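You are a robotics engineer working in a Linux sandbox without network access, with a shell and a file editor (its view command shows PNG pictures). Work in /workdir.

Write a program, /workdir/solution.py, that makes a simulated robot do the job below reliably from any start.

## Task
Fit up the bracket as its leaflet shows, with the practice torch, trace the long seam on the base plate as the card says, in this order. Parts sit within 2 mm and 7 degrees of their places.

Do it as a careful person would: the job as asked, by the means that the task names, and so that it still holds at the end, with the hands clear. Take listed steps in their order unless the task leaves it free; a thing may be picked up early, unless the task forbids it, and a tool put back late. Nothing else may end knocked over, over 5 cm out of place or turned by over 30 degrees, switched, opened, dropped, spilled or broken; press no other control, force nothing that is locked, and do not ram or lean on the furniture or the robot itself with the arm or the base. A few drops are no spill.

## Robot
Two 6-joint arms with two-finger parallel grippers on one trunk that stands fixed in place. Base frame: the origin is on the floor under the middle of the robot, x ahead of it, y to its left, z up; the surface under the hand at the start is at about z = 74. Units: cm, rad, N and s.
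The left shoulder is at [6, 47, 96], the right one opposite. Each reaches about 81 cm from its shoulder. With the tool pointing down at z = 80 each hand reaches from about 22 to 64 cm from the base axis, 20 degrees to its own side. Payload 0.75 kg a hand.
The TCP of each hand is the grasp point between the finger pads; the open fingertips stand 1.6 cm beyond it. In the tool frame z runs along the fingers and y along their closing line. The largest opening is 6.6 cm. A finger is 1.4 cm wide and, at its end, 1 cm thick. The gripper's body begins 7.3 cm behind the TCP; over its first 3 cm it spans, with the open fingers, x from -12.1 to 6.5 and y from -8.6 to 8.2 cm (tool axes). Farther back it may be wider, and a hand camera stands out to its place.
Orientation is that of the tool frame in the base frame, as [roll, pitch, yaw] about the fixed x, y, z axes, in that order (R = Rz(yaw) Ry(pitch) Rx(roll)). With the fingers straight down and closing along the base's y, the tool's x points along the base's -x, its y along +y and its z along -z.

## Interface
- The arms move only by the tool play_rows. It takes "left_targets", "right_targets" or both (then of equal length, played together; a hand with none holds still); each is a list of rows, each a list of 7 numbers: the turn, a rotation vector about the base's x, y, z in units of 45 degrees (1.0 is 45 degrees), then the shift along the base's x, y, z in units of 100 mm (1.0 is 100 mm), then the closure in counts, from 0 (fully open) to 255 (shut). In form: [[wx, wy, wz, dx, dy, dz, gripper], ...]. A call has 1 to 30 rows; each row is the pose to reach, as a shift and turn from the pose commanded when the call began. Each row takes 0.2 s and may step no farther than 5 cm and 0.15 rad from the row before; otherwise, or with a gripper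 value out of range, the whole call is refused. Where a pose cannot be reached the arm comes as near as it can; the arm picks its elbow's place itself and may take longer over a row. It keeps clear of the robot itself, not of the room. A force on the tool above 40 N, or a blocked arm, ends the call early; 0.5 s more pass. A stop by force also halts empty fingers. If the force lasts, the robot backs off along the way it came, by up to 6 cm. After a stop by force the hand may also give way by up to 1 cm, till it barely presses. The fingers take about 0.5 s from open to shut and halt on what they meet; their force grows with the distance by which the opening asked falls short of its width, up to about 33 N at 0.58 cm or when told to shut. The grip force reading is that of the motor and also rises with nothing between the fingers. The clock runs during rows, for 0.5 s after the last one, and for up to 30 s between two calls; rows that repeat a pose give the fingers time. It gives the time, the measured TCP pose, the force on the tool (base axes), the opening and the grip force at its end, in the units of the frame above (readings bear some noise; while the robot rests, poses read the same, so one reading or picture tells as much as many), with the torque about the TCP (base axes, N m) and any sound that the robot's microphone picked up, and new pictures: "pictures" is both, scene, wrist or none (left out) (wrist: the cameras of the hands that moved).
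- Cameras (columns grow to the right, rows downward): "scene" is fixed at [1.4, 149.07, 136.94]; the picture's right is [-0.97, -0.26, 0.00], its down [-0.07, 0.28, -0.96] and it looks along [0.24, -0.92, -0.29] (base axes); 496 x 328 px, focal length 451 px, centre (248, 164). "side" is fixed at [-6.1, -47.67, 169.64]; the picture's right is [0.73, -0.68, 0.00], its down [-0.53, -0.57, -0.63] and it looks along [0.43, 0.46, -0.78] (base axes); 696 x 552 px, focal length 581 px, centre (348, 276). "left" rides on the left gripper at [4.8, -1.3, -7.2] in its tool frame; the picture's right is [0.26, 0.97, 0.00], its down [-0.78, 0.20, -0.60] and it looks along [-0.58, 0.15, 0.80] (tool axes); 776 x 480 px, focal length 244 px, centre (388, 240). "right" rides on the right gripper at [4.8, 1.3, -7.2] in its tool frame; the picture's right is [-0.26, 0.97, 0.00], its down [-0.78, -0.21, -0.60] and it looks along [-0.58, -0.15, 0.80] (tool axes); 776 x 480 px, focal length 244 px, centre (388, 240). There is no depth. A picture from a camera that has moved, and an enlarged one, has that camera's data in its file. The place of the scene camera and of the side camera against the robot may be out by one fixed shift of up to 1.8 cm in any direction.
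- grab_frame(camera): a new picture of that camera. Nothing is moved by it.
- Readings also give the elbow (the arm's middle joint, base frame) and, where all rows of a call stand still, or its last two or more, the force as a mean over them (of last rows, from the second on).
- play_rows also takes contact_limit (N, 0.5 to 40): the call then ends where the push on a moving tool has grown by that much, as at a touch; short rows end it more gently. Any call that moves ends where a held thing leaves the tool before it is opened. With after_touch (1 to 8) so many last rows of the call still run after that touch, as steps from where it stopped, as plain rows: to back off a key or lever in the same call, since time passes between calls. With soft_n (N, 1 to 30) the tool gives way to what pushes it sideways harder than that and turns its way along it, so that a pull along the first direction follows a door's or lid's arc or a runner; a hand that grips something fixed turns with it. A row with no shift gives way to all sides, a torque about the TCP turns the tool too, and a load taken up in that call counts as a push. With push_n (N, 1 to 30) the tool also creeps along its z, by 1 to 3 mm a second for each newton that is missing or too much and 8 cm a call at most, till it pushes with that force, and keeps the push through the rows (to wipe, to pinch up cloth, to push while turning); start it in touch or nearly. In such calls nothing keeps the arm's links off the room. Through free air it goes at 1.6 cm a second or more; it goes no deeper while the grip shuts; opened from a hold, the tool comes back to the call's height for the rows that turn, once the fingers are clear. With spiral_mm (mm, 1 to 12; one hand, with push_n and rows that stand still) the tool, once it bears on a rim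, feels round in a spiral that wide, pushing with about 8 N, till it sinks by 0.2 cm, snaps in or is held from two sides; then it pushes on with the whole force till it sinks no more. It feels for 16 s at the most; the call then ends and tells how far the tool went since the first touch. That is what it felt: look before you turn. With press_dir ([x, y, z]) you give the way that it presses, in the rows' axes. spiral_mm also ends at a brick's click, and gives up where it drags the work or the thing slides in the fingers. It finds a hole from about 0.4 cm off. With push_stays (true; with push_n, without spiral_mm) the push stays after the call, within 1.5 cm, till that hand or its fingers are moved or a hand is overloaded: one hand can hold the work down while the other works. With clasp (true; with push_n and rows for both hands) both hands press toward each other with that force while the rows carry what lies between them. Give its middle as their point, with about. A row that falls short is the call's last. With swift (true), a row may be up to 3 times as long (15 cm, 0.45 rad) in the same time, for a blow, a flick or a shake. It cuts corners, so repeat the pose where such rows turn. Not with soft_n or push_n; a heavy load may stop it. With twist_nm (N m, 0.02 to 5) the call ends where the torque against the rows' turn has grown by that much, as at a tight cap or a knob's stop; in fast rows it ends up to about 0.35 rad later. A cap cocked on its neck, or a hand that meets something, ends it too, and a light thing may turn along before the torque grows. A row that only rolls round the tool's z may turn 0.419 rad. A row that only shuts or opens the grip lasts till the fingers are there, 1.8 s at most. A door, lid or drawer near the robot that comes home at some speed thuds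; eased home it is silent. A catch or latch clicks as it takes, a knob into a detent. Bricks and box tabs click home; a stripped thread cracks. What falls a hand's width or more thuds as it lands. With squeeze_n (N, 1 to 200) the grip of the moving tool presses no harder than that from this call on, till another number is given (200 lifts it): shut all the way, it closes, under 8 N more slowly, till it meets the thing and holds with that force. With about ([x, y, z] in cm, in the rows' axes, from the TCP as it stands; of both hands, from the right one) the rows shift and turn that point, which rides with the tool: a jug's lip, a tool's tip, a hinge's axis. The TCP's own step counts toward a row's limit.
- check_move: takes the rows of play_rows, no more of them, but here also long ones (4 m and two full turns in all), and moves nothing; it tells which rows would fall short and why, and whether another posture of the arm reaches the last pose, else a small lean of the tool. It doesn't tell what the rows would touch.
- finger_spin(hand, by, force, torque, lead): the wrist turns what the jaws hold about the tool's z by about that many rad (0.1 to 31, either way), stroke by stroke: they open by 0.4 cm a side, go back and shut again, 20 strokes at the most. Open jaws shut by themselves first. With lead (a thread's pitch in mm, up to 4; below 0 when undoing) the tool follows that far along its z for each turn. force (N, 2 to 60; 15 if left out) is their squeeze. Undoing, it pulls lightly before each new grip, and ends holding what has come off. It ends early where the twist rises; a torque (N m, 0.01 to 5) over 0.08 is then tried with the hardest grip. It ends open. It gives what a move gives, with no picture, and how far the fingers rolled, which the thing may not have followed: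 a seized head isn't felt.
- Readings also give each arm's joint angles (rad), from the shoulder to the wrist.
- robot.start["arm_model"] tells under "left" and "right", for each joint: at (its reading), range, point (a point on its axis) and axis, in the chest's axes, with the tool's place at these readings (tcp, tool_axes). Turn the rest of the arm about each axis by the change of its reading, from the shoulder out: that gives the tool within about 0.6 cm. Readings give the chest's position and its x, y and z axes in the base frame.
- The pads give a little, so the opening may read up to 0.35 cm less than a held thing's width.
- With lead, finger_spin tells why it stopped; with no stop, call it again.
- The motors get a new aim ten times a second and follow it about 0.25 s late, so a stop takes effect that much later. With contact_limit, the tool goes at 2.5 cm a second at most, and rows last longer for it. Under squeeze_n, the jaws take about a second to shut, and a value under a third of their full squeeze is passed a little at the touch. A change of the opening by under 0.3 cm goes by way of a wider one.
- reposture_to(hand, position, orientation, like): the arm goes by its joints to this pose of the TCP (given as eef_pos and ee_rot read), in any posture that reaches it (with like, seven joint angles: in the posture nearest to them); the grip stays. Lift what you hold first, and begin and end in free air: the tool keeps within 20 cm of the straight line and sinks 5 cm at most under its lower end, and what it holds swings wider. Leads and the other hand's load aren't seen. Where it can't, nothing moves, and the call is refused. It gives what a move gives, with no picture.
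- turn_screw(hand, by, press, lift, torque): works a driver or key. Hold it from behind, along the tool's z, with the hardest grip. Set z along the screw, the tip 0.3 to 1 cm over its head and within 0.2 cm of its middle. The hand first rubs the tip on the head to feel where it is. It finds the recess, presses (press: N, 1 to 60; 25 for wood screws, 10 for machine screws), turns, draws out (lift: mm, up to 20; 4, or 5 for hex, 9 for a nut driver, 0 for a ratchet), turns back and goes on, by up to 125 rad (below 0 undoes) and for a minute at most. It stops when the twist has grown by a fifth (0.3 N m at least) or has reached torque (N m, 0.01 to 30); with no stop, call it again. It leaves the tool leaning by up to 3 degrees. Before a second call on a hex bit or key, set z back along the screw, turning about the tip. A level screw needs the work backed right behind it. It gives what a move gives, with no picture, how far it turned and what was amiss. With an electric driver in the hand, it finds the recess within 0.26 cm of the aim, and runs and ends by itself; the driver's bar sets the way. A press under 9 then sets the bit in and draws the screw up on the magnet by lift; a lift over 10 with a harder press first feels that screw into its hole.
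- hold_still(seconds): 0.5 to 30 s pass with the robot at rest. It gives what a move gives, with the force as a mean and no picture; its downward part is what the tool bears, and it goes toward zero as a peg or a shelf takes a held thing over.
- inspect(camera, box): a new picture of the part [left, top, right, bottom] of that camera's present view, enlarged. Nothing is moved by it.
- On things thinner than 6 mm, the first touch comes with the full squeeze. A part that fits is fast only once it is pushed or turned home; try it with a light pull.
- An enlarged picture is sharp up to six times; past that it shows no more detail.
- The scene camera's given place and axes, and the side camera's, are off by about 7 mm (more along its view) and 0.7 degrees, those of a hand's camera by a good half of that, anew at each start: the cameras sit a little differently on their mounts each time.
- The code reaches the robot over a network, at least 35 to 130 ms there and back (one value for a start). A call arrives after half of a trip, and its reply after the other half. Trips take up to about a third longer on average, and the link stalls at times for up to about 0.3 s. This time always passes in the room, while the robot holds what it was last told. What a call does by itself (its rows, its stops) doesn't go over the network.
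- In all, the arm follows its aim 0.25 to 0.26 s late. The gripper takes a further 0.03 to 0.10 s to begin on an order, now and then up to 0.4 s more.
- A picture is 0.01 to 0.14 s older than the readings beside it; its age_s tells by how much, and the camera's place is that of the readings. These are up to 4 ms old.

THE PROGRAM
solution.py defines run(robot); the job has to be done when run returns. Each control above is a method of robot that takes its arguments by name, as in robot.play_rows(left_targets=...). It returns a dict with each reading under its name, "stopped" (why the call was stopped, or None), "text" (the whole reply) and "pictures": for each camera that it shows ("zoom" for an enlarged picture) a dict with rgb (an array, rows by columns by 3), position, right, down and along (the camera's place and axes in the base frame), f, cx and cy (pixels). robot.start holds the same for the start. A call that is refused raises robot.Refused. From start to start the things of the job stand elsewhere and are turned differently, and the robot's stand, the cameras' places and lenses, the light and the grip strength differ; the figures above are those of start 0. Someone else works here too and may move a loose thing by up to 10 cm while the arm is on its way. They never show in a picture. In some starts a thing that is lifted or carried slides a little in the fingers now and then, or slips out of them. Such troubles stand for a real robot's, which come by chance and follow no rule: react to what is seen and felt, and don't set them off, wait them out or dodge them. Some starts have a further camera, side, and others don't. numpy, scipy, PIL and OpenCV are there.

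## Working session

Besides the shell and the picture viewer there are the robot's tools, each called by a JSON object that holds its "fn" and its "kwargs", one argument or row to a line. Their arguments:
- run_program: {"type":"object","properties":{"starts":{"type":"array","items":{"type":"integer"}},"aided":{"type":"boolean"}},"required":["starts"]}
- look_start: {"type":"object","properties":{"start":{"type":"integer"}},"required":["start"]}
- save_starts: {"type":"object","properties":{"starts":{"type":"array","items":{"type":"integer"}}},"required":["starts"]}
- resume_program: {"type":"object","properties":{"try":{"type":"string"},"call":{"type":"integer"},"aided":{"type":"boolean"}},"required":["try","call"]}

Start 0 reads:
clock: 0.0
left_eef_pos: [35.01, 4.89, 96.17]
left_ee_rot: [3.129, -0.009, 3.14]
left_contact_force: [-0.1, -0.2, -0.1]
left_ft_torque: [-0.03, 0.0, 0.0]
left_width: 6.62
left_grasp_force: 0.1
left_joint angles: [0.967, 0.583, 0.0, 1.042, 0.0, 1.532, 0.965]
left_elbow: [17.97, 29.16, 117.91]
right_eef_pos: [36.65, -20.11, 100.3]
right_ee_rot: [-3.133, -0.009, -3.14]
right_contact_force: [0.9, 0.2, 0.6]
right_ft_torque: [0.0, 0.03, 0.01]
right_width: 6.65
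right_grasp_force: 0.1
right_joint angles: [0.721, 0.183, 0.0, 1.527, 0.0, 1.445, 0.717]
right_elbow: [14.31, -39.51, 124.54]
chest position: [0.02, 0.0, 96.0]
chest axes: [[1.0, 0.0, 0.0], [0.0, 1.0, 0.0], [0.0, 0.0, 1.0]]
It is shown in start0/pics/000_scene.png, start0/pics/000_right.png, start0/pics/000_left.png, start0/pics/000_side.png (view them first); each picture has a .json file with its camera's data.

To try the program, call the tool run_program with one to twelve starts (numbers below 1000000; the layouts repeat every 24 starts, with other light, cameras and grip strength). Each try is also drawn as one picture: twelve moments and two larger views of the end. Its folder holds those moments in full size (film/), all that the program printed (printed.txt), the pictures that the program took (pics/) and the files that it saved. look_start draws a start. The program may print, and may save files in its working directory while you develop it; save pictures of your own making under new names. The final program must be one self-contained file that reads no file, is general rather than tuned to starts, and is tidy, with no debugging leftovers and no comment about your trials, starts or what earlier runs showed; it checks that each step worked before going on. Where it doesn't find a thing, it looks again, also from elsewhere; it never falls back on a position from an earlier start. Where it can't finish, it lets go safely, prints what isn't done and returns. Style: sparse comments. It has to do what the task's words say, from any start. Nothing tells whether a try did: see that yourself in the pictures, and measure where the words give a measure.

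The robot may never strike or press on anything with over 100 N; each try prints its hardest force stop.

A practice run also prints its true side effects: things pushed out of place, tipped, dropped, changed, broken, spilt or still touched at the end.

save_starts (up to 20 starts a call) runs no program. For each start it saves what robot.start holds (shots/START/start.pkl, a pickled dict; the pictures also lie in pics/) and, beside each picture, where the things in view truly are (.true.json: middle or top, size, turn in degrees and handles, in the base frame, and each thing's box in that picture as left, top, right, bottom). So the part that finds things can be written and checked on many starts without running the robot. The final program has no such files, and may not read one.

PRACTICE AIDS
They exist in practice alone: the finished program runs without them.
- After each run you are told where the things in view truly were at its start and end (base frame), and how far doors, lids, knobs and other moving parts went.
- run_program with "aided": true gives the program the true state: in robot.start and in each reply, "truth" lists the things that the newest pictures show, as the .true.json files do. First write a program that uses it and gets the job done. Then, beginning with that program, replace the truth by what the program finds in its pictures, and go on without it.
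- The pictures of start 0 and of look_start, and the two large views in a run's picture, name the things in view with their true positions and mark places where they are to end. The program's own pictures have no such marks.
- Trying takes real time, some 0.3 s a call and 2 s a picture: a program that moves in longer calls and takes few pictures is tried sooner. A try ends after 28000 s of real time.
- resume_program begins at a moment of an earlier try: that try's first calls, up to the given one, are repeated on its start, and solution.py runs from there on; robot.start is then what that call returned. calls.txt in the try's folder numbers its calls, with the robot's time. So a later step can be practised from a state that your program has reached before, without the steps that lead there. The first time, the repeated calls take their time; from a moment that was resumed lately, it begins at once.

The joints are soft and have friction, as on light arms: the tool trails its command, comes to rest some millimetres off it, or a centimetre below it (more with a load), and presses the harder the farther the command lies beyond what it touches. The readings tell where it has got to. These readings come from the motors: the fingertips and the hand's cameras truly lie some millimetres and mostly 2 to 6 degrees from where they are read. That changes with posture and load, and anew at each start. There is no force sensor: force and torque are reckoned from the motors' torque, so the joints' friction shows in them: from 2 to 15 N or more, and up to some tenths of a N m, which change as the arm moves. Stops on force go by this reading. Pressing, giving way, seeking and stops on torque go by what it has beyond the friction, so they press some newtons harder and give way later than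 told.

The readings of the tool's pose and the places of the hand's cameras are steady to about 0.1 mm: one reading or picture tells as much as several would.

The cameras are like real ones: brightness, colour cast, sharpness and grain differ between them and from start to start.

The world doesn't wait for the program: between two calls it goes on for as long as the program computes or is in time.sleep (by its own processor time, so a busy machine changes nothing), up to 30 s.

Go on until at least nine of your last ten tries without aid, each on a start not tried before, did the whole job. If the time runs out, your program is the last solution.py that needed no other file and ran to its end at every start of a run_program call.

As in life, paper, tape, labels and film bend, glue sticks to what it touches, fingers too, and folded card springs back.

```bash
cd /workdir; ls -laR . | head -60; cat start0/pics/*.json; nproc; free -g
```

```text
.:
total 16
drwxr-xr-x  4 agent agent 4096 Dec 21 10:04 .
drwxr-xr-x 22 root  root  4096 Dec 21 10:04 ..
drwxr-xr-x  2 agent agent 4096 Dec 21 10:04 pics
drwxr-xr-x  3 agent agent 4096 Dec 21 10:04 start0

./pics:
total 8
drwxr-xr-x 2 agent agent 4096 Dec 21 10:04 .
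drwxr-xr-x 4 agent agent 4096 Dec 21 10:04 ..

./start0:
total 12
drwxr-xr-x 3 agent agent 4096 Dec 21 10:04 .
drwxr-xr-x 4 agent agent 4096 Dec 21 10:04 ..
drwxr-xr-x 2 agent agent 4096 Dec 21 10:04 pics

./start0/pics:
total 1660
drwxr-xr-x 2 agent agent   4096 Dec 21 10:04 .
drwxr-xr-x 3 agent agent   4096 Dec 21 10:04 ..
-rw-r--r-- 1 agent agent    193 Jan  1  1970 000_left.json
-rw-r--r-- 1 agent agent 454811 Jan  1  1970 000_left.png
-rw-r--r-- 1 agent agent    196 Jan  1  1970 000_right.json
-rw-r--r-- 1 agent agent 472941 Jan  1  1970 000_right.png
-rw-r--r-- 1 agent agent    196 Jan  1  1970 000_scene.json
-rw-r--r-- 1 agent agent 214089 Jan  1  1970 000_scene.png
-rw-r--r-- 1 agent agent    195 Jan  1  1970 000_side.json
-rw-r--r-- 1 agent agent 522742 Jan  1  1970 000_side.png
{"position": [30.21, 3.54, 103.55], "right": [-0.2544, 0.967, 0.0135], "down": [0.7807, 0.1971, 0.5931], "along": [0.5708, 0.1615, -0.805], "f": 244.0, "cx": 388.0, "cy": 240.0, "age_s": 0.017}{"position": [31.87, -18.8, 107.56], "right": [0.2542, 0.9671, -0.0107], "down": [0.781, -0.1987, 0.5921], "along": [0.5704, -0.1589, -0.8058], "f": 244.0, "cx": 388.0, "cy": 240.0, "age_s": 0.04}{"position": [1.4, 149.07, 136.94], "right": [-0.9669, -0.2551, 0.0], "down": [-0.0747, 0.2832, -0.9562], "along": [0.2439, -0.9245, -0.2928], "f": 450.6, "cx": 248.0, "cy": 164.0, "age_s": 0.037}{"position": [-6.1, -47.67, 169.64], "right": [0.7316, -0.6817, 0.0], "down": [-0.5314, -0.5703, -0.6264], "along": [0.427, 0.4583, -0.7795], "f": 581.1, "cx": 348.0, "cy": 276.0, "age_s": 0.028}2
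               total        used        free      shared  buff/cache   available
Mem:               3           0           3           0           0           3
Swap:              0           0           0
```

View /workdir/start0/pics/000_scene.png

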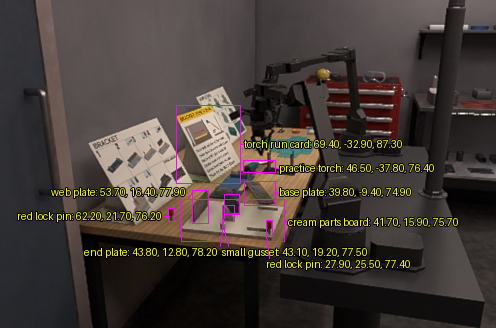

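View /workdir/start0/pics/000_side.png

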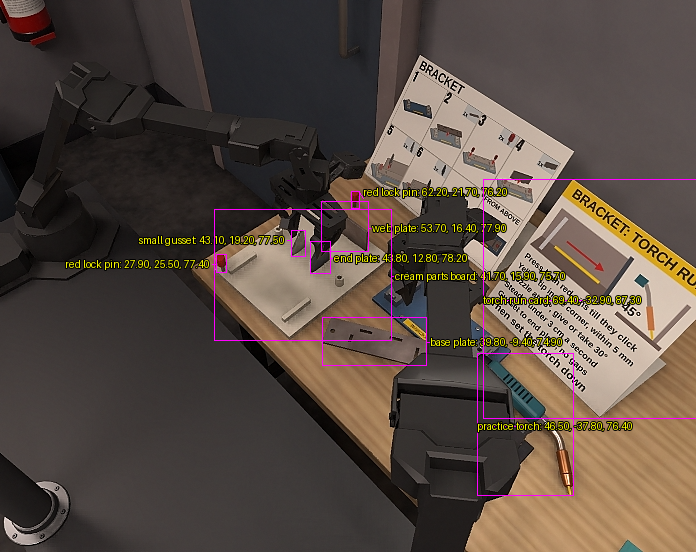

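View /workdir/start0/pics/000_left.png

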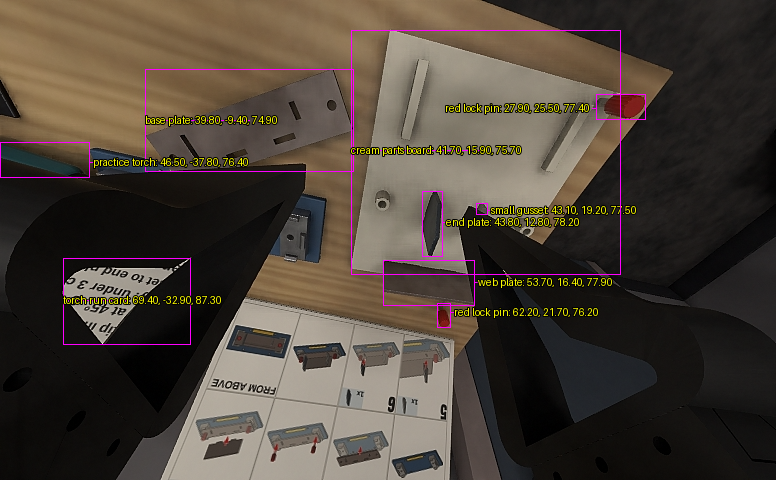

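View /workdir/start0/pics/000_right.png

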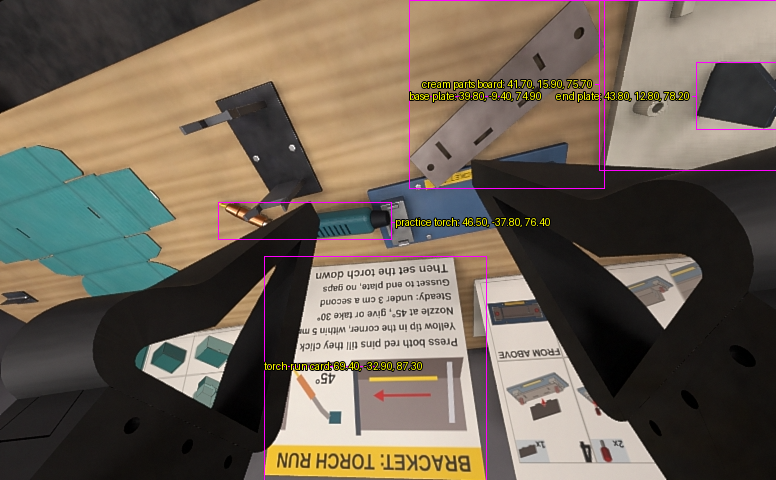

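{"fn": "save_starts", "kwargs": {
  "starts": [0,1,2,3,4,5,6,7,8,9,10,11]
}}

```text
shots/0: start.pkl, pics/000_scene.true.json, pics/000_right.true.json, pics/000_left.true.json, pics/000_side.true.json
shots/1: start.pkl, pics/000_scene.true.json, pics/000_right.true.json, pics/000_left.true.json, pics/000_side.true.json
shots/2: start.pkl, pics/000_scene.true.json, pics/000_right.true.json, pics/000_left.true.json, pics/000_side.true.json
shots/3: start.pkl, pics/000_scene.true.json, pics/000_right.true.json, pics/000_left.true.json, pics/000_side.true.json
shots/4: start.pkl, pics/000_scene.true.json, pics/000_right.true.json, pics/000_left.true.json, pics/000_side.true.json
shots/5: start.pkl, pics/000_scene.true.json, pics/000_right.true.json, pics/000_left.true.json, pics/000_side.true.json
shots/6: start.pkl, pics/000_scene.true.json, pics/000_right.true.json, pics/000_left.true.json, pics/000_side.true.json
shots/7: start.pkl, pics/000_scene.true.json, pics/000_right.true.json, pics/000_left.true.json, pics/000_side.true.json
shots/8: start.pkl, pics/000_scene.true.json, pics/000_right.true.json, pics/000_left.true.json, pics/000_side.true.json
shots/9: start.pkl, pics/000_scene.true.json, pics/000_right.true.json, pics/000_left.true.json, pics/000_side.true.json
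shots/10: start.pkl, pics/000_scene.true.json, pics/000_right.true.json, pics/000_left.true.json, pics/000_side.true.json
shots/11: start.pkl, pics/000_scene.true.json, pics/000_right.true.json, pics/000_left.true.json, pics/000_side.true.json
```

{"fn": "save_starts", "kwargs": {
  "starts": [12,13,14,15,16,17,18,19,20,21,22,23]
}}

```text
shots/12: start.pkl, pics/000_scene.true.json, pics/000_right.true.json, pics/000_left.true.json, pics/000_side.true.json
shots/13: start.pkl, pics/000_scene.true.json, pics/000_right.true.json, pics/000_left.true.json, pics/000_side.true.json
shots/14: start.pkl, pics/000_scene.true.json, pics/000_right.true.json, pics/000_left.true.json, pics/000_side.true.json
shots/15: start.pkl, pics/000_scene.true.json, pics/000_right.true.json, pics/000_left.true.json, pics/000_side.true.json
shots/16: start.pkl, pics/000_scene.true.json, pics/000_right.true.json, pics/000_left.true.json, pics/000_side.true.json
shots/17: start.pkl, pics/000_scene.true.json, pics/000_right.true.json, pics/000_left.true.json, pics/000_side.true.json
shots/18: start.pkl, pics/000_scene.true.json, pics/000_right.true.json, pics/000_left.true.json, pics/000_side.true.json
shots/19: start.pkl, pics/000_scene.true.json, pics/000_right.true.json, pics/000_left.true.json, pics/000_side.true.json
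shots/20: start.pkl, pics/000_scene.true.json, pics/000_right.true.json, pics/000_left.true.json, pics/000_side.true.json
shots/21: start.pkl, pics/000_scene.true.json, pics/000_right.true.json, pics/000_left.true.json, pics/000_side.true.json
shots/22: start.pkl, pics/000_scene.true.json, pics/000_right.true.json, pics/000_left.true.json, pics/000_side.true.json
shots/23: start.pkl, pics/000_scene.true.json, pics/000_right.true.json, pics/000_left.true.json, pics/000_side.true.json
```

```bash
cd /workdir; ls shots/0 shots/0/pics; for f in shots/0/pics/*.true.json; do echo $f; cat $f; echo; done; python3 -c "
import pickle
s=pickle.load(open('shots/0/start.pkl','rb'))
for k,v in s.items():
    if k!='pictures': print(k,':',v)
for k,v in s['pictures'].items(): print(k,{a:(b if a!='rgb' else b.shape) for a,b in v.items()})
"; python3 -c "import cv2,scipy,numpy,sys;print(cv2.__version__,scipy.__version__,numpy.__version__,sys.version)"; pip list 2>/dev/null
```

```text
shots/0:
pics
start.pkl

shots/0/pics:
000_left.json
000_left.png
000_left.true.json
000_right.json
000_right.png
000_right.true.json
000_scene.json
000_scene.png
000_scene.true.json
000_side.json
000_side.png
000_side.true.json
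shots/0/pics/000_left.true.json
{"time_s": 0.0, "things": [{"name": "base plate", "centre": [39.8, -9.4, 74.9], "size": [22.0, 5.8, 0.6], "yaw": -60.0, "tilt": 4, "foot_top_z": [74.0, 75.7], "box": [145, 69, 353, 171]}, {"name": "web plate", "centre": [53.7, 16.4, 77.9], "size": [14.4, 0.5, 6.6], "yaw": -88.0, "tilt": 0, "foot_top_z": [74.6, 81.2], "box": [383, 260, 474, 305]}, {"name": "small gusset", "centre": [43.1, 19.2, 77.5], "size": [3.7, 0.5, 5.7], "yaw": 2.0, "tilt": 0, "foot_top_z": [74.6, 80.4], "box": [476, 203, 487, 214]}, {"name": "end plate", "centre": [43.8, 12.8, 78.2], "size": [5.2, 0.5, 7.2], "yaw": 2.0, "tilt": 0, "foot_top_z": [74.6, 81.8], "box": [422, 191, 442, 256]}, {"name": "red lock pin", "centre": [27.9, 25.5, 77.4], "size": [1.8, 1.8, 4.4], "yaw": 150.0, "tilt": 0, "foot_top_z": [75.2, 79.6], "box": [596, 94, 645, 119]}, {"name": "red lock pin", "centre": [62.2, 21.7, 76.2], "size": [1.8, 1.8, 4.4], "yaw": 34.0, "tilt": 0, "foot_top_z": [74.0, 78.4], "box": [437, 303, 450, 327]}, {"name": "practice torch", "centre": [46.5, -37.8, 76.4], "size": [3.0, 26.1, 8.9], "yaw": -48.0, "tilt": 99, "foot_top_z": [72.1, 80.7], "handles": [[49.2, -33.8, 76.7]], "box": [0, 142, 89, 177]}, {"name": "cream parts board", "centre": [41.7, 15.9, 75.7], "size": [24.0, 29.0, 3.4], "yaw": -88.0, "tilt": 0, "foot_top_z": [74.0, 77.4], "box": [351, 30, 620, 274]}, {"name": "torch run card", "centre": [69.4, -32.9, 87.3], "size": [30.0, 19.3, 26.5], "yaw": -98.0, "tilt": 0, "foot_top_z": [74.0, 100.5], "box": [63, 258, 190, 344]}]}
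shots/0/pics/000_right.true.json
{"time_s": 0.0, "things": [{"name": "base plate", "centre": [39.8, -9.4, 74.9], "size": [22.0, 5.8, 0.6], "yaw": -60.0, "tilt": 4, "foot_top_z": [74.0, 75.7], "box": [409, 0, 604, 188]}, {"name": "web plate", "centre": [53.7, 16.4, 77.9], "size": [14.4, 0.5, 6.6], "yaw": -88.0, "tilt": 0, "foot_top_z": [74.6, 81.2]}, {"name": "small gusset", "centre": [43.1, 19.2, 77.5], "size": [3.7, 0.5, 5.7], "yaw": 2.0, "tilt": 0, "foot_top_z": [74.6, 80.4]}, {"name": "end plate", "centre": [43.8, 12.8, 78.2], "size": [5.2, 0.5, 7.2], "yaw": 2.0, "tilt": 0, "foot_top_z": [74.6, 81.8], "box": [696, 62, 776, 129]}, {"name": "red lock pin", "centre": [27.9, 25.5, 77.4], "size": [1.8, 1.8, 4.4], "yaw": 150.0, "tilt": 0, "foot_top_z": [75.2, 79.6]}, {"name": "red lock pin", "centre": [62.2, 21.7, 76.2], "size": [1.8, 1.8, 4.4], "yaw": 34.0, "tilt": 0, "foot_top_z": [74.0, 78.4]}, {"name": "practice torch", "centre": [46.5, -37.8, 76.4], "size": [3.0, 26.1, 8.9], "yaw": -48.0, "tilt": 99, "foot_top_z": [72.1, 80.7], "handles": [[49.2, -33.8, 76.7]], "box": [218, 202, 391, 239]}, {"name": "cream parts board", "centre": [41.7, 15.9, 75.7], "size": [24.0, 29.0, 3.4], "yaw": -88.0, "tilt": 0, "foot_top_z": [74.0, 77.4], "box": [599, 0, 776, 170]}, {"name": "torch run card", "centre": [69.4, -32.9, 87.3], "size": [30.0, 19.3, 26.5], "yaw": -98.0, "tilt": 0, "foot_top_z": [74.0, 100.5], "box": [264, 256, 486, 480]}]}
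shots/0/pics/000_scene.true.json
{"time_s": 0.0, "things": [{"name": "base plate", "centre": [39.8, -9.4, 74.9], "size": [22.0, 5.8, 0.6], "yaw": -60.0, "tilt": 4, "foot_top_z": [74.0, 75.7], "box": [244, 181, 275, 205]}, {"name": "web plate", "centre": [53.7, 16.4, 77.9], "size": [14.4, 0.5, 6.6], "yaw": -88.0, "tilt": 0, "foot_top_z": [74.6, 81.2], "box": [192, 190, 208, 223]}, {"name": "small gusset", "centre": [43.1, 19.2, 77.5], "size": [3.7, 0.5, 5.7], "yaw": 2.0, "tilt": 0, "foot_top_z": [74.6, 80.4], "box": [222, 205, 234, 221]}, {"name": "end plate", "centre": [43.8, 12.8, 78.2], "size": [5.2, 0.5, 7.2], "yaw": 2.0, "tilt": 0, "foot_top_z": [74.6, 81.8], "box": [224, 194, 239, 214]}, {"name": "red lock pin", "centre": [27.9, 25.5, 77.4], "size": [1.8, 1.8, 4.4], "yaw": 150.0, "tilt": 0, "foot_top_z": [75.2, 79.6], "box": [266, 220, 272, 235]}, {"name": "red lock pin", "centre": [62.2, 21.7, 76.2], "size": [1.8, 1.8, 4.4], "yaw": 34.0, "tilt": 0, "foot_top_z": [74.0, 78.4], "box": [168, 208, 174, 221]}, {"name": "practice torch", "centre": [46.5, -37.8, 76.4], "size": [3.0, 26.1, 8.9], "yaw": -48.0, "tilt": 99, "foot_top_z": [72.1, 80.7], "handles": [[49.2, -33.8, 76.7]], "box": [243, 160, 275, 172]}, {"name": "cream parts board", "centre": [41.7, 15.9, 75.7], "size": [24.0, 29.0, 3.4], "yaw": -88.0, "tilt": 0, "foot_top_z": [74.0, 77.4], "box": [181, 199, 284, 241]}, {"name": "torch run card", "centre": [69.4, -32.9, 87.3], "size": [30.0, 19.3, 26.5], "yaw": -98.0, "tilt": 0, "foot_top_z": [74.0, 100.5], "box": [176, 105, 240, 183]}]}
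shots/0/pics/000_side.true.json
{"time_s": 0.0, "things": [{"name": "base plate", "centre": [39.8, -9.4, 74.9], "size": [22.0, 5.8, 0.6], "yaw": -60.0, "tilt": 4, "foot_top_z": [74.0, 75.7], "box": [322, 317, 426, 365]}, {"name": "web plate", "centre": [53.7, 16.4, 77.9], "size": [14.4, 0.5, 6.6], "yaw": -88.0, "tilt": 0, "foot_top_z": [74.6, 81.2], "box": [321, 201, 368, 251]}, {"name": "small gusset", "centre": [43.1, 19.2, 77.5], "size": [3.7, 0.5, 5.7], "yaw": 2.0, "tilt": 0, "foot_top_z": [74.6, 80.4], "box": [291, 230, 305, 256]}, {"name": "end plate", "centre": [43.8, 12.8, 78.2], "size": [5.2, 0.5, 7.2], "yaw": 2.0, "tilt": 0, "foot_top_z": [74.6, 81.8], "box": [310, 241, 330, 273]}, {"name": "red lock pin", "centre": [27.9, 25.5, 77.4], "size": [1.8, 1.8, 4.4], "yaw": 150.0, "tilt": 0, "foot_top_z": [75.2, 79.6], "box": [216, 254, 226, 272]}, {"name": "red lock pin", "centre": [62.2, 21.7, 76.2], "size": [1.8, 1.8, 4.4], "yaw": 34.0, "tilt": 0, "foot_top_z": [74.0, 78.4], "box": [351, 191, 359, 208]}, {"name": "practice torch", "centre": [46.5, -37.8, 76.4], "size": [3.0, 26.1, 8.9], "yaw": -48.0, "tilt": 99, "foot_top_z": [72.1, 80.7], "handles": [[49.2, -33.8, 76.7]], "box": [477, 353, 573, 495]}, {"name": "cream parts board", "centre": [41.7, 15.9, 75.7], "size": [24.0, 29.0, 3.4], "yaw": -88.0, "tilt": 0, "foot_top_z": [74.0, 77.4], "box": [214, 209, 391, 340]}, {"name": "torch run card", "centre": [69.4, -32.9, 87.3], "size": [30.0, 19.3, 26.5], "yaw": -98.0, "tilt": 0, "foot_top_z": [74.0, 100.5], "box": [483, 179, 696, 418]}]}
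stopped : None
text : clock: 0.0
left_eef_pos: [35.01, 4.89, 96.17]
left_ee_rot: [3.129, -0.009, 3.14]
left_contact_force: [-0.1, -0.2, -0.1]
left_ft_torque: [-0.03, 0.0, 0.0]
left_width: 6.62
left_grasp_force: 0.1
left_joint angles: [0.967, 0.583, 0.0, 1.042, 0.0, 1.532, 0.965]
left_elbow: [17.97, 29.16, 117.91]
right_eef_pos: [36.65, -20.11, 100.3]
right_ee_rot: [-3.133, -0.009, -3.14]
right_contact_force: [0.9, 0.2, 0.6]
right_ft_torque: [0.0, 0.03, 0.01]
right_width: 6.65
right_grasp_force: 0.1
right_joint angles: [0.721, 0.183, 0.0, 1.527, 0.0, 1.445, 0.717]
right_elbow: [14.31, -39.51, 124.54]
chest position: [0.02, 0.0, 96.0]
chest axes: [[1.0, 0.0, 0.0], [0.0, 1.0, 0.0], [0.0, 0.0, 1.0]]
clock : 0.0
left_eef_pos : [35.01, 4.89, 96.17]
left_ee_rot : [3.129, -0.009, 3.14]
left_contact_force : [-0.1, -0.2, -0.1]
left_ft_torque : [-0.03, 0.0, 0.0]
left_width : 6.62
left_grasp_force : 0.1
left_joint angles : [0.967, 0.583, 0.0, 1.042, 0.0, 1.532, 0.965]
left_elbow : [17.97, 29.16, 117.91]
right_eef_pos : [36.65, -20.11, 100.3]
right_ee_rot : [-3.133, -0.009, -3.14]
right_contact_force : [0.9, 0.2, 0.6]
right_ft_torque : [0.0, 0.03, 0.01]
right_width : 6.65
right_grasp_force : 0.1
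right_joint angles : [0.721, 0.183, 0.0, 1.527, 0.0, 1.445, 0.717]
right_elbow : [14.31, -39.51, 124.54]
chest position : [0.02, 0.0, 96.0]
chest axes : [[1.0, 0.0, 0.0], [0.0, 1.0, 0.0], [0.0, 0.0, 1.0]]
arm_model : {'left': {'at': [0.96726, 0.58277, 0.0, 1.04249, 0.00017, 1.53205, 0.96429], 'range': [[-3.05433, 3.05433], [-1.81514, 1.22173], [0.0, 0.0], [0.03491, 3.10669], [-3.05433, 3.05433], [-1.8326, 2.19911], [-3.05433, 3.05433]], 'point': [[6.0, 47.0, -4.81], [6.0, 47.0, 0.0], [6.0, 47.0, 0.0], [18.19, 29.31, 21.77], [29.53, 12.87, 20.68], [35.19, 4.65, 20.14], [35.1, 4.78, 9.66]], 'axis': [[0.0, 0.0, -1.0], [0.8234, 0.5675, 0.0], [0.0, 0.0, 0.0], [0.8234, 0.5675, 0.0], [-0.5667, 0.8221, 0.0545], [0.8234, 0.5675, -0.0001], [0.009, -0.0129, 0.9999]], 'slides': [False, False, False, False, False, False, False], 'tcp': [35.02, 4.9, 0.16], 'tool_axes': [[-1.0, 0.0021, 0.0083], [0.0022, 0.9999, 0.0129], [-0.0082, 0.0129, -0.9999]]}, 'right': {'at': [0.72047, 0.18309, 0.0, 1.52664, 0.00035, 1.44461, 0.7182], 'range': [[-3.05433, 3.05433], [-1.81514, 1.22173], [0.0, 0.0], [0.03491, 3.10669], [-3.05433, 3.05433], [-1.8326, 2.19911], [-3.05433, 3.05433]], 'point': [[6.0, -47.0, -4.8], [6.0, -47.0, 0.0], [6.0, -47.0, 0.0], [14.5, -39.54, 28.42], [29.39, -26.47, 25.65], [36.83, -19.93, 24.26], [36.73, -20.02, 13.79]], 'axis': [[0.0, 0.0, 1.0], [-0.6597, 0.7515, 0.0], [0.0, 0.0, 0.0], [-0.6597, 0.7515, 0.0], [0.7443, 0.6534, -0.1385], [-0.6597, 0.7516, 0.0003], [-0.0098, -0.0082, -0.9999]], 'slides': [False, False, False, False, False, False, False], 'tcp': [36.64, -20.1, 4.29], 'tool_axes': [[-1.0, -0.0014, 0.009], [-0.0015, 1.0, -0.0082], [-0.009, -0.0082, -0.9999]]}}
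scene {'position': array([  1.4 , 149.07, 136.94]), 'right': array([-0.9669, -0.2551,  0.    ]), 'down': array([-0.0747,  0.2832, -0.9562]), 'along': array([ 0.2439, -0.9245, -0.2928]), 'f': 450.6, 'cx': 248.0, 'cy': 164.0, 'age_s': 0.037, 'rgb': (328, 496, 3)}
right {'position': array([ 31.87, -18.8 , 107.56]), 'right': array([ 0.2542,  0.9671, -0.0107]), 'down': array([ 0.781 , -0.1987,  0.5921]), 'along': array([ 0.5704, -0.1589, -0.8058]), 'f': 244.0, 'cx': 388.0, 'cy': 240.0, 'age_s': 0.04, 'rgb': (480, 776, 3)}
left {'position': array([ 30.21,   3.54, 103.55]), 'right': array([-0.2544,  0.967 ,  0.0135]), 'down': array([0.7807, 0.1971, 0.5931]), 'along': array([ 0.5708,  0.1615, -0.805 ]), 'f': 244.0, 'cx': 388.0, 'cy': 240.0, 'age_s': 0.017, 'rgb': (480, 776, 3)}
side {'position': array([ -6.1 , -47.67, 169.64]), 'right': array([ 0.7316, -0.6817,  0.    ]), 'down': array([-0.5314, -0.5703, -0.6264]), 'along': array([ 0.427 ,  0.4583, -0.7795]), 'f': 581.1, 'cx': 348.0, 'cy': 276.0, 'age_s': 0.028, 'rgb': (552, 696, 3)}
4.12.0 1.16.1 2.3.5 3.13.15 (main, Aug  5 2026, 12:25:43) [GCC 15.3.0]
```

```bash
cd /workdir; cat > tools.py <<'EOF'
import json,pickle,glob,numpy as np,cv2
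def truth(s):
    T={}
    out=[]
    for f in sorted(glob.glob(f'/workdir/shots/{s}/pics/*.true.json')):
        for t in json.load(open(f))['things']:
            key=(t['name'],tuple(t['centre']))
            if key not in T:
                T[key]=t; out.append(t)
    return out
def start(s): return pickle.load(open(f'/workdir/shots/{s}/start.pkl','rb'))
def sheet(ims,cols,name,scale=1,labels=None):
    h=max(i.shape[0] for i in ims);w=max(i.shape[1] for i in ims)
    rows=(len(ims)+cols-1)//cols
    S=np.zeros((rows*h,cols*w,3),np.uint8)
    for k,i in enumerate(ims):
        i=np.ascontiguousarray(i)
        if labels: cv2.putText(i,str(labels[k]),(5,25),0,0.8,(255,255,0),2)
        S[k//cols*h:k//cols*h+i.shape[0],k%cols*w:k%cols*w+i.shape[1]]=i
    if scale!=1: S=cv2.resize(S,None,fx=scale,fy=scale,interpolation=cv2.INTER_AREA if scale<1 else cv2.INTER_CUBIC)
    cv2.imwrite(name,S[...,::-1])
EOF
python3 -c "
from tools import *
for s in range(24):
    st=start(s)
    print('==',s,list(st['pictures']),st['left_eef_pos'],st['right_eef_pos'],st['chest position'], st['arm_model']['left']['point'][1], st['arm_model']['right']['point'][1])
    for t in sorted(truth(s),key=lambda t:t['name']):
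        print('   ',t['name'],t['centre'],t['size'],t['yaw'],t['tilt'],t['foot_top_z'],t.get('handles',''))
"
```

```text
== 0 ['scene', 'right', 'left', 'side'] [35.01, 4.89, 96.17] [36.65, -20.11, 100.3] [0.02, 0.0, 96.0] [6.0, 47.0, 0.0] [6.0, -47.0, 0.0]
    base plate [39.8, -9.4, 74.9] [22.0, 5.8, 0.6] -60.0 4 [74.0, 75.7] 
    cream parts board [41.7, 15.9, 75.7] [24.0, 29.0, 3.4] -88.0 0 [74.0, 77.4] 
    end plate [43.8, 12.8, 78.2] [5.2, 0.5, 7.2] 2.0 0 [74.6, 81.8] 
    practice torch [46.5, -37.8, 76.4] [3.0, 26.1, 8.9] -48.0 99 [72.1, 80.7] [[49.2, -33.8, 76.7]]
    red lock pin [27.9, 25.5, 77.4] [1.8, 1.8, 4.4] 150.0 0 [75.2, 79.6] 
    red lock pin [62.2, 21.7, 76.2] [1.8, 1.8, 4.4] 34.0 0 [74.0, 78.4] 
    small gusset [43.1, 19.2, 77.5] [3.7, 0.5, 5.7] 2.0 0 [74.6, 80.4] 
    torch run card [69.4, -32.9, 87.3] [30.0, 19.3, 26.5] -98.0 0 [74.0, 100.5] 
    web plate [53.7, 16.4, 77.9] [14.4, 0.5, 6.6] -88.0 0 [74.6, 81.2] 
== 1 ['scene', 'right', 'left', 'side'] [37.39, 65.33, 103.31] [40.68, -25.12, 101.82] [0.0, -0.0, 95.99] [6.0, 47.0, 0.0] [6.0, -47.0, 0.0]
    base plate [42.2, 4.5, 76.7] [22.0, 5.8, 0.6] -86.0 0 [76.4, 77.0] 
    cream parts board [51.7, 5.1, 75.7] [24.0, 29.0, 3.4] -86.0 0 [74.0, 77.4] 
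    end plate [53.9, 2.1, 78.2] [5.2, 0.5, 7.2] 4.0 0 [74.6, 81.8] 
    practice torch [41.6, -27.1, 75.5] [3.0, 26.1, 8.9] -81.0 90 [74.0, 77.0] [[39.4, -31.4, 75.5]]
    red lock pin [46.8, -12.1, 76.2] [1.8, 1.8, 4.4] -128.0 0 [74.0, 78.4] 
    red lock pin [43.6, -35.6, 76.2] [1.8, 1.8, 4.4] 137.0 0 [74.0, 78.4] 
    small gusset [53.0, 8.4, 77.5] [3.7, 0.5, 5.7] 4.0 0 [74.6, 80.4] 
    torch run card [71.0, -44.2, 87.3] [30.0, 19.3, 26.5] -106.0 0 [74.0, 100.5] 
    web plate [63.7, 5.9, 77.9] [14.4, 0.5, 6.6] -86.0 0 [74.6, 81.2] 
== 2 ['scene', 'right', 'left', 'side'] [37.94, 17.58, 100.0] [33.31, -12.1, 103.22] [-0.01, -0.01, 96.02] [6.0, 47.0, 0.0] [6.0, -47.0, 0.0]
    base plate [33.0, 23.1, 76.7] [22.0, 5.8, 0.6] -90.0 0 [76.4, 77.0] 
    cream parts board [42.5, 23.1, 75.7] [24.0, 29.0, 3.4] -90.0 0 [74.0, 77.4] 
    end plate [44.5, 19.9, 78.2] [5.2, 0.5, 7.2] 0.0 0 [74.6, 81.8] 
    leaflet [78.2, 13.2, 87.3] [42.0, 19.3, 26.5] -91.0 0 [74.0, 100.5] 
    practice torch [40.4, -11.6, 76.1] [3.0, 26.1, 8.9] 72.0 10 [69.3, 82.8] [[44.7, -13.0, 78.0]]
    red lock pin [49.3, 7.0, 74.9] [1.8, 1.8, 4.4] 0.0 90 [73.6, 76.1] 
    red lock pin [58.7, -10.6, 76.2] [1.8, 1.8, 4.4] 36.0 0 [74.0, 78.4] 
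    small gusset [44.0, 26.3, 77.5] [3.7, 0.5, 5.7] 0.0 0 [74.6, 80.4] 
    web plate [54.5, 23.1, 77.9] [14.4, 0.5, 6.6] -90.0 0 [74.6, 81.2] 
== 3 ['scene', 'right', 'left', 'side'] [32.83, 71.12, 94.95] [36.51, -20.45, 100.48] [0.0, -0.0, 96.01] [6.0, 47.0, 0.0] [6.0, -47.0, 0.0]
    base plate [35.7, 23.4, 76.7] [22.0, 5.8, 0.6] -81.0 0 [76.4, 77.0] 
    end plate [47.5, 22.0, 78.2] [5.2, 0.5, 7.2] 9.0 0 [74.6, 81.8] 
    practice torch [42.5, -39.1, 75.5] [3.0, 26.1, 8.9] -165.0 90 [74.0, 77.0] [[45.1, -35.0, 75.5]]
    red lock pin [56.0, 15.4, 77.4] [1.8, 1.8, 4.4] -164.0 0 [75.2, 79.6] 
    red lock pin [27.4, -0.6, 76.2] [1.8, 1.8, 4.4] -39.0 0 [74.0, 78.4] 
    small gusset [46.1, 28.2, 77.5] [3.7, 0.5, 5.7] 9.0 0 [74.6, 80.4] Traceback (most recent call last):
  File "<string>", line 7, in <module>
    print('   ',t['name'],t['centre'],t['size'],t['yaw'],t['tilt'],t['foot_top_z'],t.get('handles',''))
                                      ~^^^^^^^^
KeyError: 'size'
```

```bash
cd /workdir; python3 -c "
from tools import *
for s in range(3,24):
    st=start(s)
    print('==',s,list(st['pictures'])[3:],st['left_eef_pos'],st['right_eef_pos'])
    for t in sorted(truth(s),key=lambda t:t['name']):
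        if 'size' in t:
            if t['name'] in ('small gusset','end plate'): continue
            print('   ',t['name'][:9],t['centre'],t['yaw'],t['tilt'],t.get('handles',''))
        else: print('   ',t)
"
```

```text
== 3 ['side'] [32.83, 71.12, 94.95] [36.51, -20.45, 100.48]
    base plat [35.7, 23.4, 76.7] -81.0 0 
    practice  [42.5, -39.1, 75.5] -165.0 90 [[45.1, -35.0, 75.5]]
    red lock  [56.0, 15.4, 77.4] -164.0 0 
    red lock  [27.4, -0.6, 76.2] -39.0 0 
    {'name': 'teal mailer left inner wall', 'centre': [33.6, -53.4, 74.1], 'handles': [[33.6, -51.3, 74.1]], 'moves': 'turns', 'axis': [1.0, 0.0, 0.0], 'pivot': [33.6, -56.2, 74.1], 'now': -0.0, 'shut_open': [90.0, 0.0]}
    {'name': 'teal mailer left wall top', 'centre': [33.6, -56.5, 74.1], 'moves': 'turns', 'axis': [1.0, 0.0, 0.0], 'pivot': [33.6, -56.9, 74.1], 'now': -0.0, 'shut_open': [90.0, 0.0]}
    torch run [69.3, -27.1, 87.3] -73.0 0 
    web plate [56.9, 26.7, 77.9] -81.0 0 
== 4 ['side'] [35.4, 0.02, 96.13] [42.68, -38.76, 109.11]
    base plat [32.5, 2.2, 76.7] -82.0 0 
    cream par [41.9, 3.6, 75.7] -82.0 0 
    leaflet [73.2, -3.4, 87.3] -89.0 0 
    practice  [46.8, -39.9, 75.5] -88.0 13 [[42.3, -40.1, 77.2]]
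    red lock  [50.7, -18.6, 77.2] 140.0 0 
    red lock  [42.4, -25.3, 76.2] 131.0 0 
    torch run [71.2, -53.4, 87.3] -90.0 0 
    web plate [53.8, 5.3, 77.9] -82.0 0 
== 5 ['side'] [33.97, 10.07, 104.32] [32.45, -14.16, 101.48]
    base plat [37.1, -11.8, 74.8] -137.0 3 
    cream par [44.9, 14.4, 75.7] -92.0 0 
    practice  [37.8, -22.6, 75.8] 121.0 94 [[35.8, -27.0, 75.6]]
    red lock  [51.6, 29.1, 76.2] 76.0 0 
    red lock  [54.9, -19.2, 77.2] 72.0 0 
    web plate [56.8, 14.0, 77.9] -92.0 0 
== 6 ['side'] [27.95, 7.88, 106.45] [30.43, -18.04, 107.4]
    base plat [37.0, 12.3, 76.7] -99.0 0 
    cream par [46.4, 10.8, 75.7] -99.0 0 
    practice  [34.1, -26.2, 75.5] 138.0 13 [[37.2, -22.8, 77.2]]
    red lock  [51.8, -0.1, 77.4] 81.0 0 
    red lock  [38.8, -10.8, 76.2] -171.0 0 
    web plate [58.3, 9.0, 77.9] -99.0 0 
== 7 ['side'] [39.77, 24.38, 103.11] [33.6, -11.31, 104.31]
    base plat [33.1, 16.7, 76.7] -96.0 0 
    cream par [42.5, 15.8, 75.7] -96.0 0 
    practice  [35.9, -12.3, 75.5] 147.0 13 [[38.4, -8.4, 77.2]]
    red lock  [63.6, 15.2, 76.2] -144.0 0 
    red lock  [55.1, 25.7, 77.4] 143.0 0 
    web plate [54.5, 14.6, 77.9] -96.0 0 
== 8 ['side'] [27.18, 10.21, 107.22] [37.31, -18.86, 100.98]
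    base plat [34.5, 12.6, 76.7] -93.0 0 
    cream par [44.0, 12.1, 75.7] -93.0 0 
    practice  [56.0, -25.3, 76.1] -130.0 10 [[52.5, -22.5, 78.0]]
    red lock  [42.2, -3.3, 76.2] 116.0 0 
    red lock  [29.5, -18.8, 76.2] 47.0 0 
    web plate [56.0, 11.5, 77.9] -93.0 0 
== 9 ['side'] [39.17, 21.75, 101.55] [39.12, -14.7, 96.26]
    base plat [40.6, 12.8, 76.7] -89.0 0 
    cream par [50.1, 13.0, 75.7] -89.0 0 
    practice  [56.8, -32.4, 75.5] -91.0 90 [[60.9, -29.7, 75.5]]
    red lock  [46.9, 22.9, 77.4] -65.0 0 
    red lock  [30.8, 1.3, 76.2] -108.0 0 
    web plate [62.1, 13.2, 77.9] -89.0 0 
== 10 ['side'] [35.48, 68.25, 102.56] [31.44, -16.33, 108.17]
    base plat [34.0, 10.2, 76.7] -93.0 0 
    cream par [43.4, 9.7, 75.7] -93.0 0 
    practice  [36.1, -28.3, 75.5] -41.0 13 [[33.1, -31.7, 77.2]]
    red lock  [52.0, 25.9, 76.2] -128.0 0 
    red lock  [36.3, -10.1, 76.2] 58.0 0 
    web plate [55.4, 9.0, 77.9] -93.0 0 
== 11 ['side'] [35.2, 3.95, 99.12] [33.91, -28.37, 99.48]
    base plat [38.0, 10.6, 76.7] -95.0 0 
    cream par [47.5, 9.7, 75.7] -95.0 0 
    leaflet [76.2, 2.9, 87.3] -85.0 0 
    practice  [48.0, -35.1, 75.5] -112.0 13 [[43.8, -33.3, 77.2]]
    red lock  [47.9, -1.3, 77.6] -26.0 4 
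    red lock  [53.2, 18.3, 77.4] -170.0 0 
    web plate [59.4, 8.6, 77.9] -95.0 0 
== 12 ['side'] [27.15, 10.19, 106.26] [32.11, -14.9, 101.72]
    base plat [31.2, 8.8, 76.7] -90.0 0 
    cream par [40.7, 8.8, 75.7] -90.0 0 
    practice  [58.6, -23.8, 76.1] -152.0 10 [[56.5, -19.9, 78.0]]
    red lock  [47.8, 2.9, 77.4] 5.0 0 
    red lock  [34.1, -26.1, 76.2] 60.0 0 
    web plate [52.7, 8.8, 77.9] -90.0 0 
== 13 ['side'] [37.66, 64.31, 95.0] [40.7, -37.11, 107.03]
    base plat [36.4, -13.4, 74.3] -79.0 0 
    practice  [43.3, -27.9, 75.8] 178.0 14 [[43.4, -23.4, 77.4]]
    red lock  [28.4, 2.2, 77.4] 180.0 0 
    red lock  [60.8, 16.6, 76.2] 123.0 0 
    torch run [77.4, -38.6, 87.3] -108.0 0 
    web plate [53.0, 11.9, 77.9] -93.0 0 
== 14 ['side'] [34.77, 68.96, 98.5] [31.25, -16.68, 108.16]
    base plat [39.9, 3.9, 74.8] 23.0 3 
    practice  [51.1, -36.4, 75.5] -76.0 13 [[46.7, -37.5, 77.2]]
    red lock  [57.9, 17.1, 76.1] -175.0 90 
    red lock  [36.9, 15.1, 77.4] 136.0 0 
    web plate [58.5, 27.9, 77.9] -85.0 0 
== 15 ['side'] [35.15, 68.34, 95.11] [32.28, -14.58, 105.58]
    base plat [34.0, -2.7, 74.3] 54.0 0 
    practice  [45.3, -36.7, 75.5] 169.0 13 [[46.2, -32.2, 77.2]]
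    red lock  [63.6, 20.1, 76.2] -114.0 0 
    red lock  [56.5, 6.4, 75.2] 114.0 67 
    torch run [67.5, -30.2, 87.3] -113.0 0 
    web plate [55.6, 20.5, 77.9] -90.0 0 
== 16 ['side'] [35.09, 5.09, 101.8] [42.81, -41.24, 109.23]
    base plat [39.6, 6.6, 76.7] -88.0 0 
    cream par [49.1, 7.0, 75.7] -88.0 0 
    practice  [54.8, -30.6, 75.6] -122.0 13 [[51.0, -28.1, 77.3]]
    red lock  [42.2, -8.5, 76.2] -79.0 0 
    red lock  [30.1, 1.0, 76.2] -142.0 0 
    torch run [77.4, -44.0, 87.3] -89.0 0 
    web plate [61.1, 7.5, 77.9] -88.0 0 
== 17 ['side'] [33.16, 12.35, 100.3] [29.9, -19.0, 108.77]
    base plat [29.1, 15.5, 76.7] -90.0 0 
    cream par [38.6, 15.5, 75.7] -90.0 0 
    leaflet [65.3, 6.6, 87.3] -93.0 0 
    practice  [44.0, -27.4, 75.5] -113.0 90 [[39.6, -29.3, 75.5]]
    red lock  [51.9, 1.6, 75.3] 163.0 64 
    red lock  [36.9, 29.4, 76.2] -9.0 0 
    web plate [50.6, 15.5, 77.9] -90.0 0 
== 18 ['side'] [23.8, 78.24, 100.12] [35.09, -4.12, 96.08]
    base plat [45.6, 35.0, 76.7] -94.0 0 
    practice  [37.8, -5.5, 75.5] -34.0 13 [[35.2, -9.3, 77.2]]
    red lock  [63.5, 30.7, 77.4] -93.0 0 
    red lock  [42.8, 17.3, 76.2] -46.0 0 
    web plate [67.0, 33.5, 77.9] -94.0 0 
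== 19 ['side'] [38.73, 62.23, 94.61] [40.52, -32.03, 99.17]
    base plat [39.4, -16.7, 74.9] -176.0 3 
    practice  [32.3, -49.7, 75.5] 143.0 90 [[37.2, -49.7, 75.5]]
    red lock  [65.7, 14.9, 74.9] -83.0 90 
    red lock  [30.9, -23.9, 76.2] 176.0 0 
    {'name': 'teal mailer left inner wall', 'centre': [38.6, -63.4, 74.1], 'handles': [[38.6, -61.3, 74.1]], 'moves': 'turns', 'axis': [1.0, 0.0, 0.0], 'pivot': [38.6, -66.2, 74.1], 'now': -0.0, 'shut_open': [90.0, 0.0]}
    {'name': 'teal mailer left wall top', 'centre': [38.6, -66.5, 74.1], 'moves': 'turns', 'axis': [1.0, 0.0, 0.0], 'pivot': [38.6, -66.9, 74.1], 'now': -0.0, 'shut_open': [90.0, 0.0]}
    torch run [74.8, -41.7, 87.3] -84.0 0 
    web plate [60.0, 15.0, 77.9] -84.0 0 
== 20 ['side'] [37.43, 64.71, 94.86] [36.23, -29.94, 99.71]
    base plat [37.1, 6.5, 76.7] -96.0 0 
    cream par [46.6, 5.5, 75.7] -96.0 0 
    practice  [52.3, -31.7, 78.0] 109.0 96 [[51.0, -27.1, 77.0]]
    red lock  [60.5, -5.7, 76.1] 84.0 90 
    red lock  [66.5, 5.0, 76.2] 161.0 0 
    web plate [58.5, 4.3, 77.9] -96.0 0 
== 21 ['side'] [36.53, 66.31, 97.2] [31.25, -16.71, 105.51]
    base plat [35.6, 8.8, 76.7] -88.0 0 
    cream par [45.1, 9.2, 75.7] -88.0 0 
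    practice  [53.4, -18.1, 76.7] 63.0 90 [[49.2, -20.5, 77.3]]
    red lock  [38.6, -9.7, 76.2] 163.0 0 
    red lock  [41.6, 1.9, 77.4] 18.0 0 
    web plate [57.1, 9.6, 77.9] -88.0 0 
== 22 ['side'] [32.8, 13.48, 105.99] [37.78, -17.9, 99.19]
    base plat [32.3, 12.1, 76.7] -96.0 0 
    cream par [41.7, 11.0, 75.7] -96.0 0 
    practice  [36.4, -21.9, 75.5] 152.0 13 [[38.6, -17.8, 77.2]]
    red lock  [47.9, 3.8, 77.4] 18.0 0 
    red lock  [62.3, 17.7, 76.2] -176.0 0 
    torch run [70.7, -40.8, 87.3] -90.0 0 
    web plate [53.6, 9.8, 77.9] -96.0 0 
== 23 ['side'] [38.76, 62.2, 94.6] [39.5, -37.7, 101.51]
    base plat [32.0, 12.9, 76.7] -95.0 0 
    practice  [38.7, -46.4, 75.5] -15.0 13 [[37.5, -50.8, 77.2]]
    red lock  [60.1, 4.6, 76.2] -180.0 0 
    red lock  [39.5, 26.2, 76.2] -38.0 180 
    {'name': 'teal mailer left inner wall', 'centre': [38.6, -68.4, 74.1], 'handles': [[38.6, -66.3, 74.1]], 'moves': 'turns', 'axis': [1.0, 0.0, 0.0], 'pivot': [38.6, -71.2, 74.1], 'now': -0.0, 'shut_open': [90.0, 0.0]}
    {'name': 'teal mailer left wall top', 'centre': [38.6, -71.5, 74.1], 'moves': 'turns', 'axis': [1.0, 0.0, 0.0], 'pivot': [38.6, -71.9, 74.1], 'now': -0.0, 'shut_open': [90.0, 0.0]}
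    torch run [72.6, -46.6, 87.3] -89.0 0 
    web plate [53.5, 11.0, 77.9] -95.0 0 
```

```bash
cd /workdir; python3 -c "
from tools import *
ims=[];l=[]
for s in range(24):
    st=start(s)
    if 'side' in st['pictures']:
        ims.append(st['pictures']['side']['rgb'].copy());l.append(s)
print(l)
for k in range(0,len(ims),6):
    sheet(ims[k:k+6],3,f'/tmp/side{k//6}.png',1,l[k:k+6])
"
```

```text
[0, 1, 2, 3, 4, 5, 6, 7, 8, 9, 10, 11, 12, 13, 14, 15, 16, 17, 18, 19, 20, 21, 22, 23]
```

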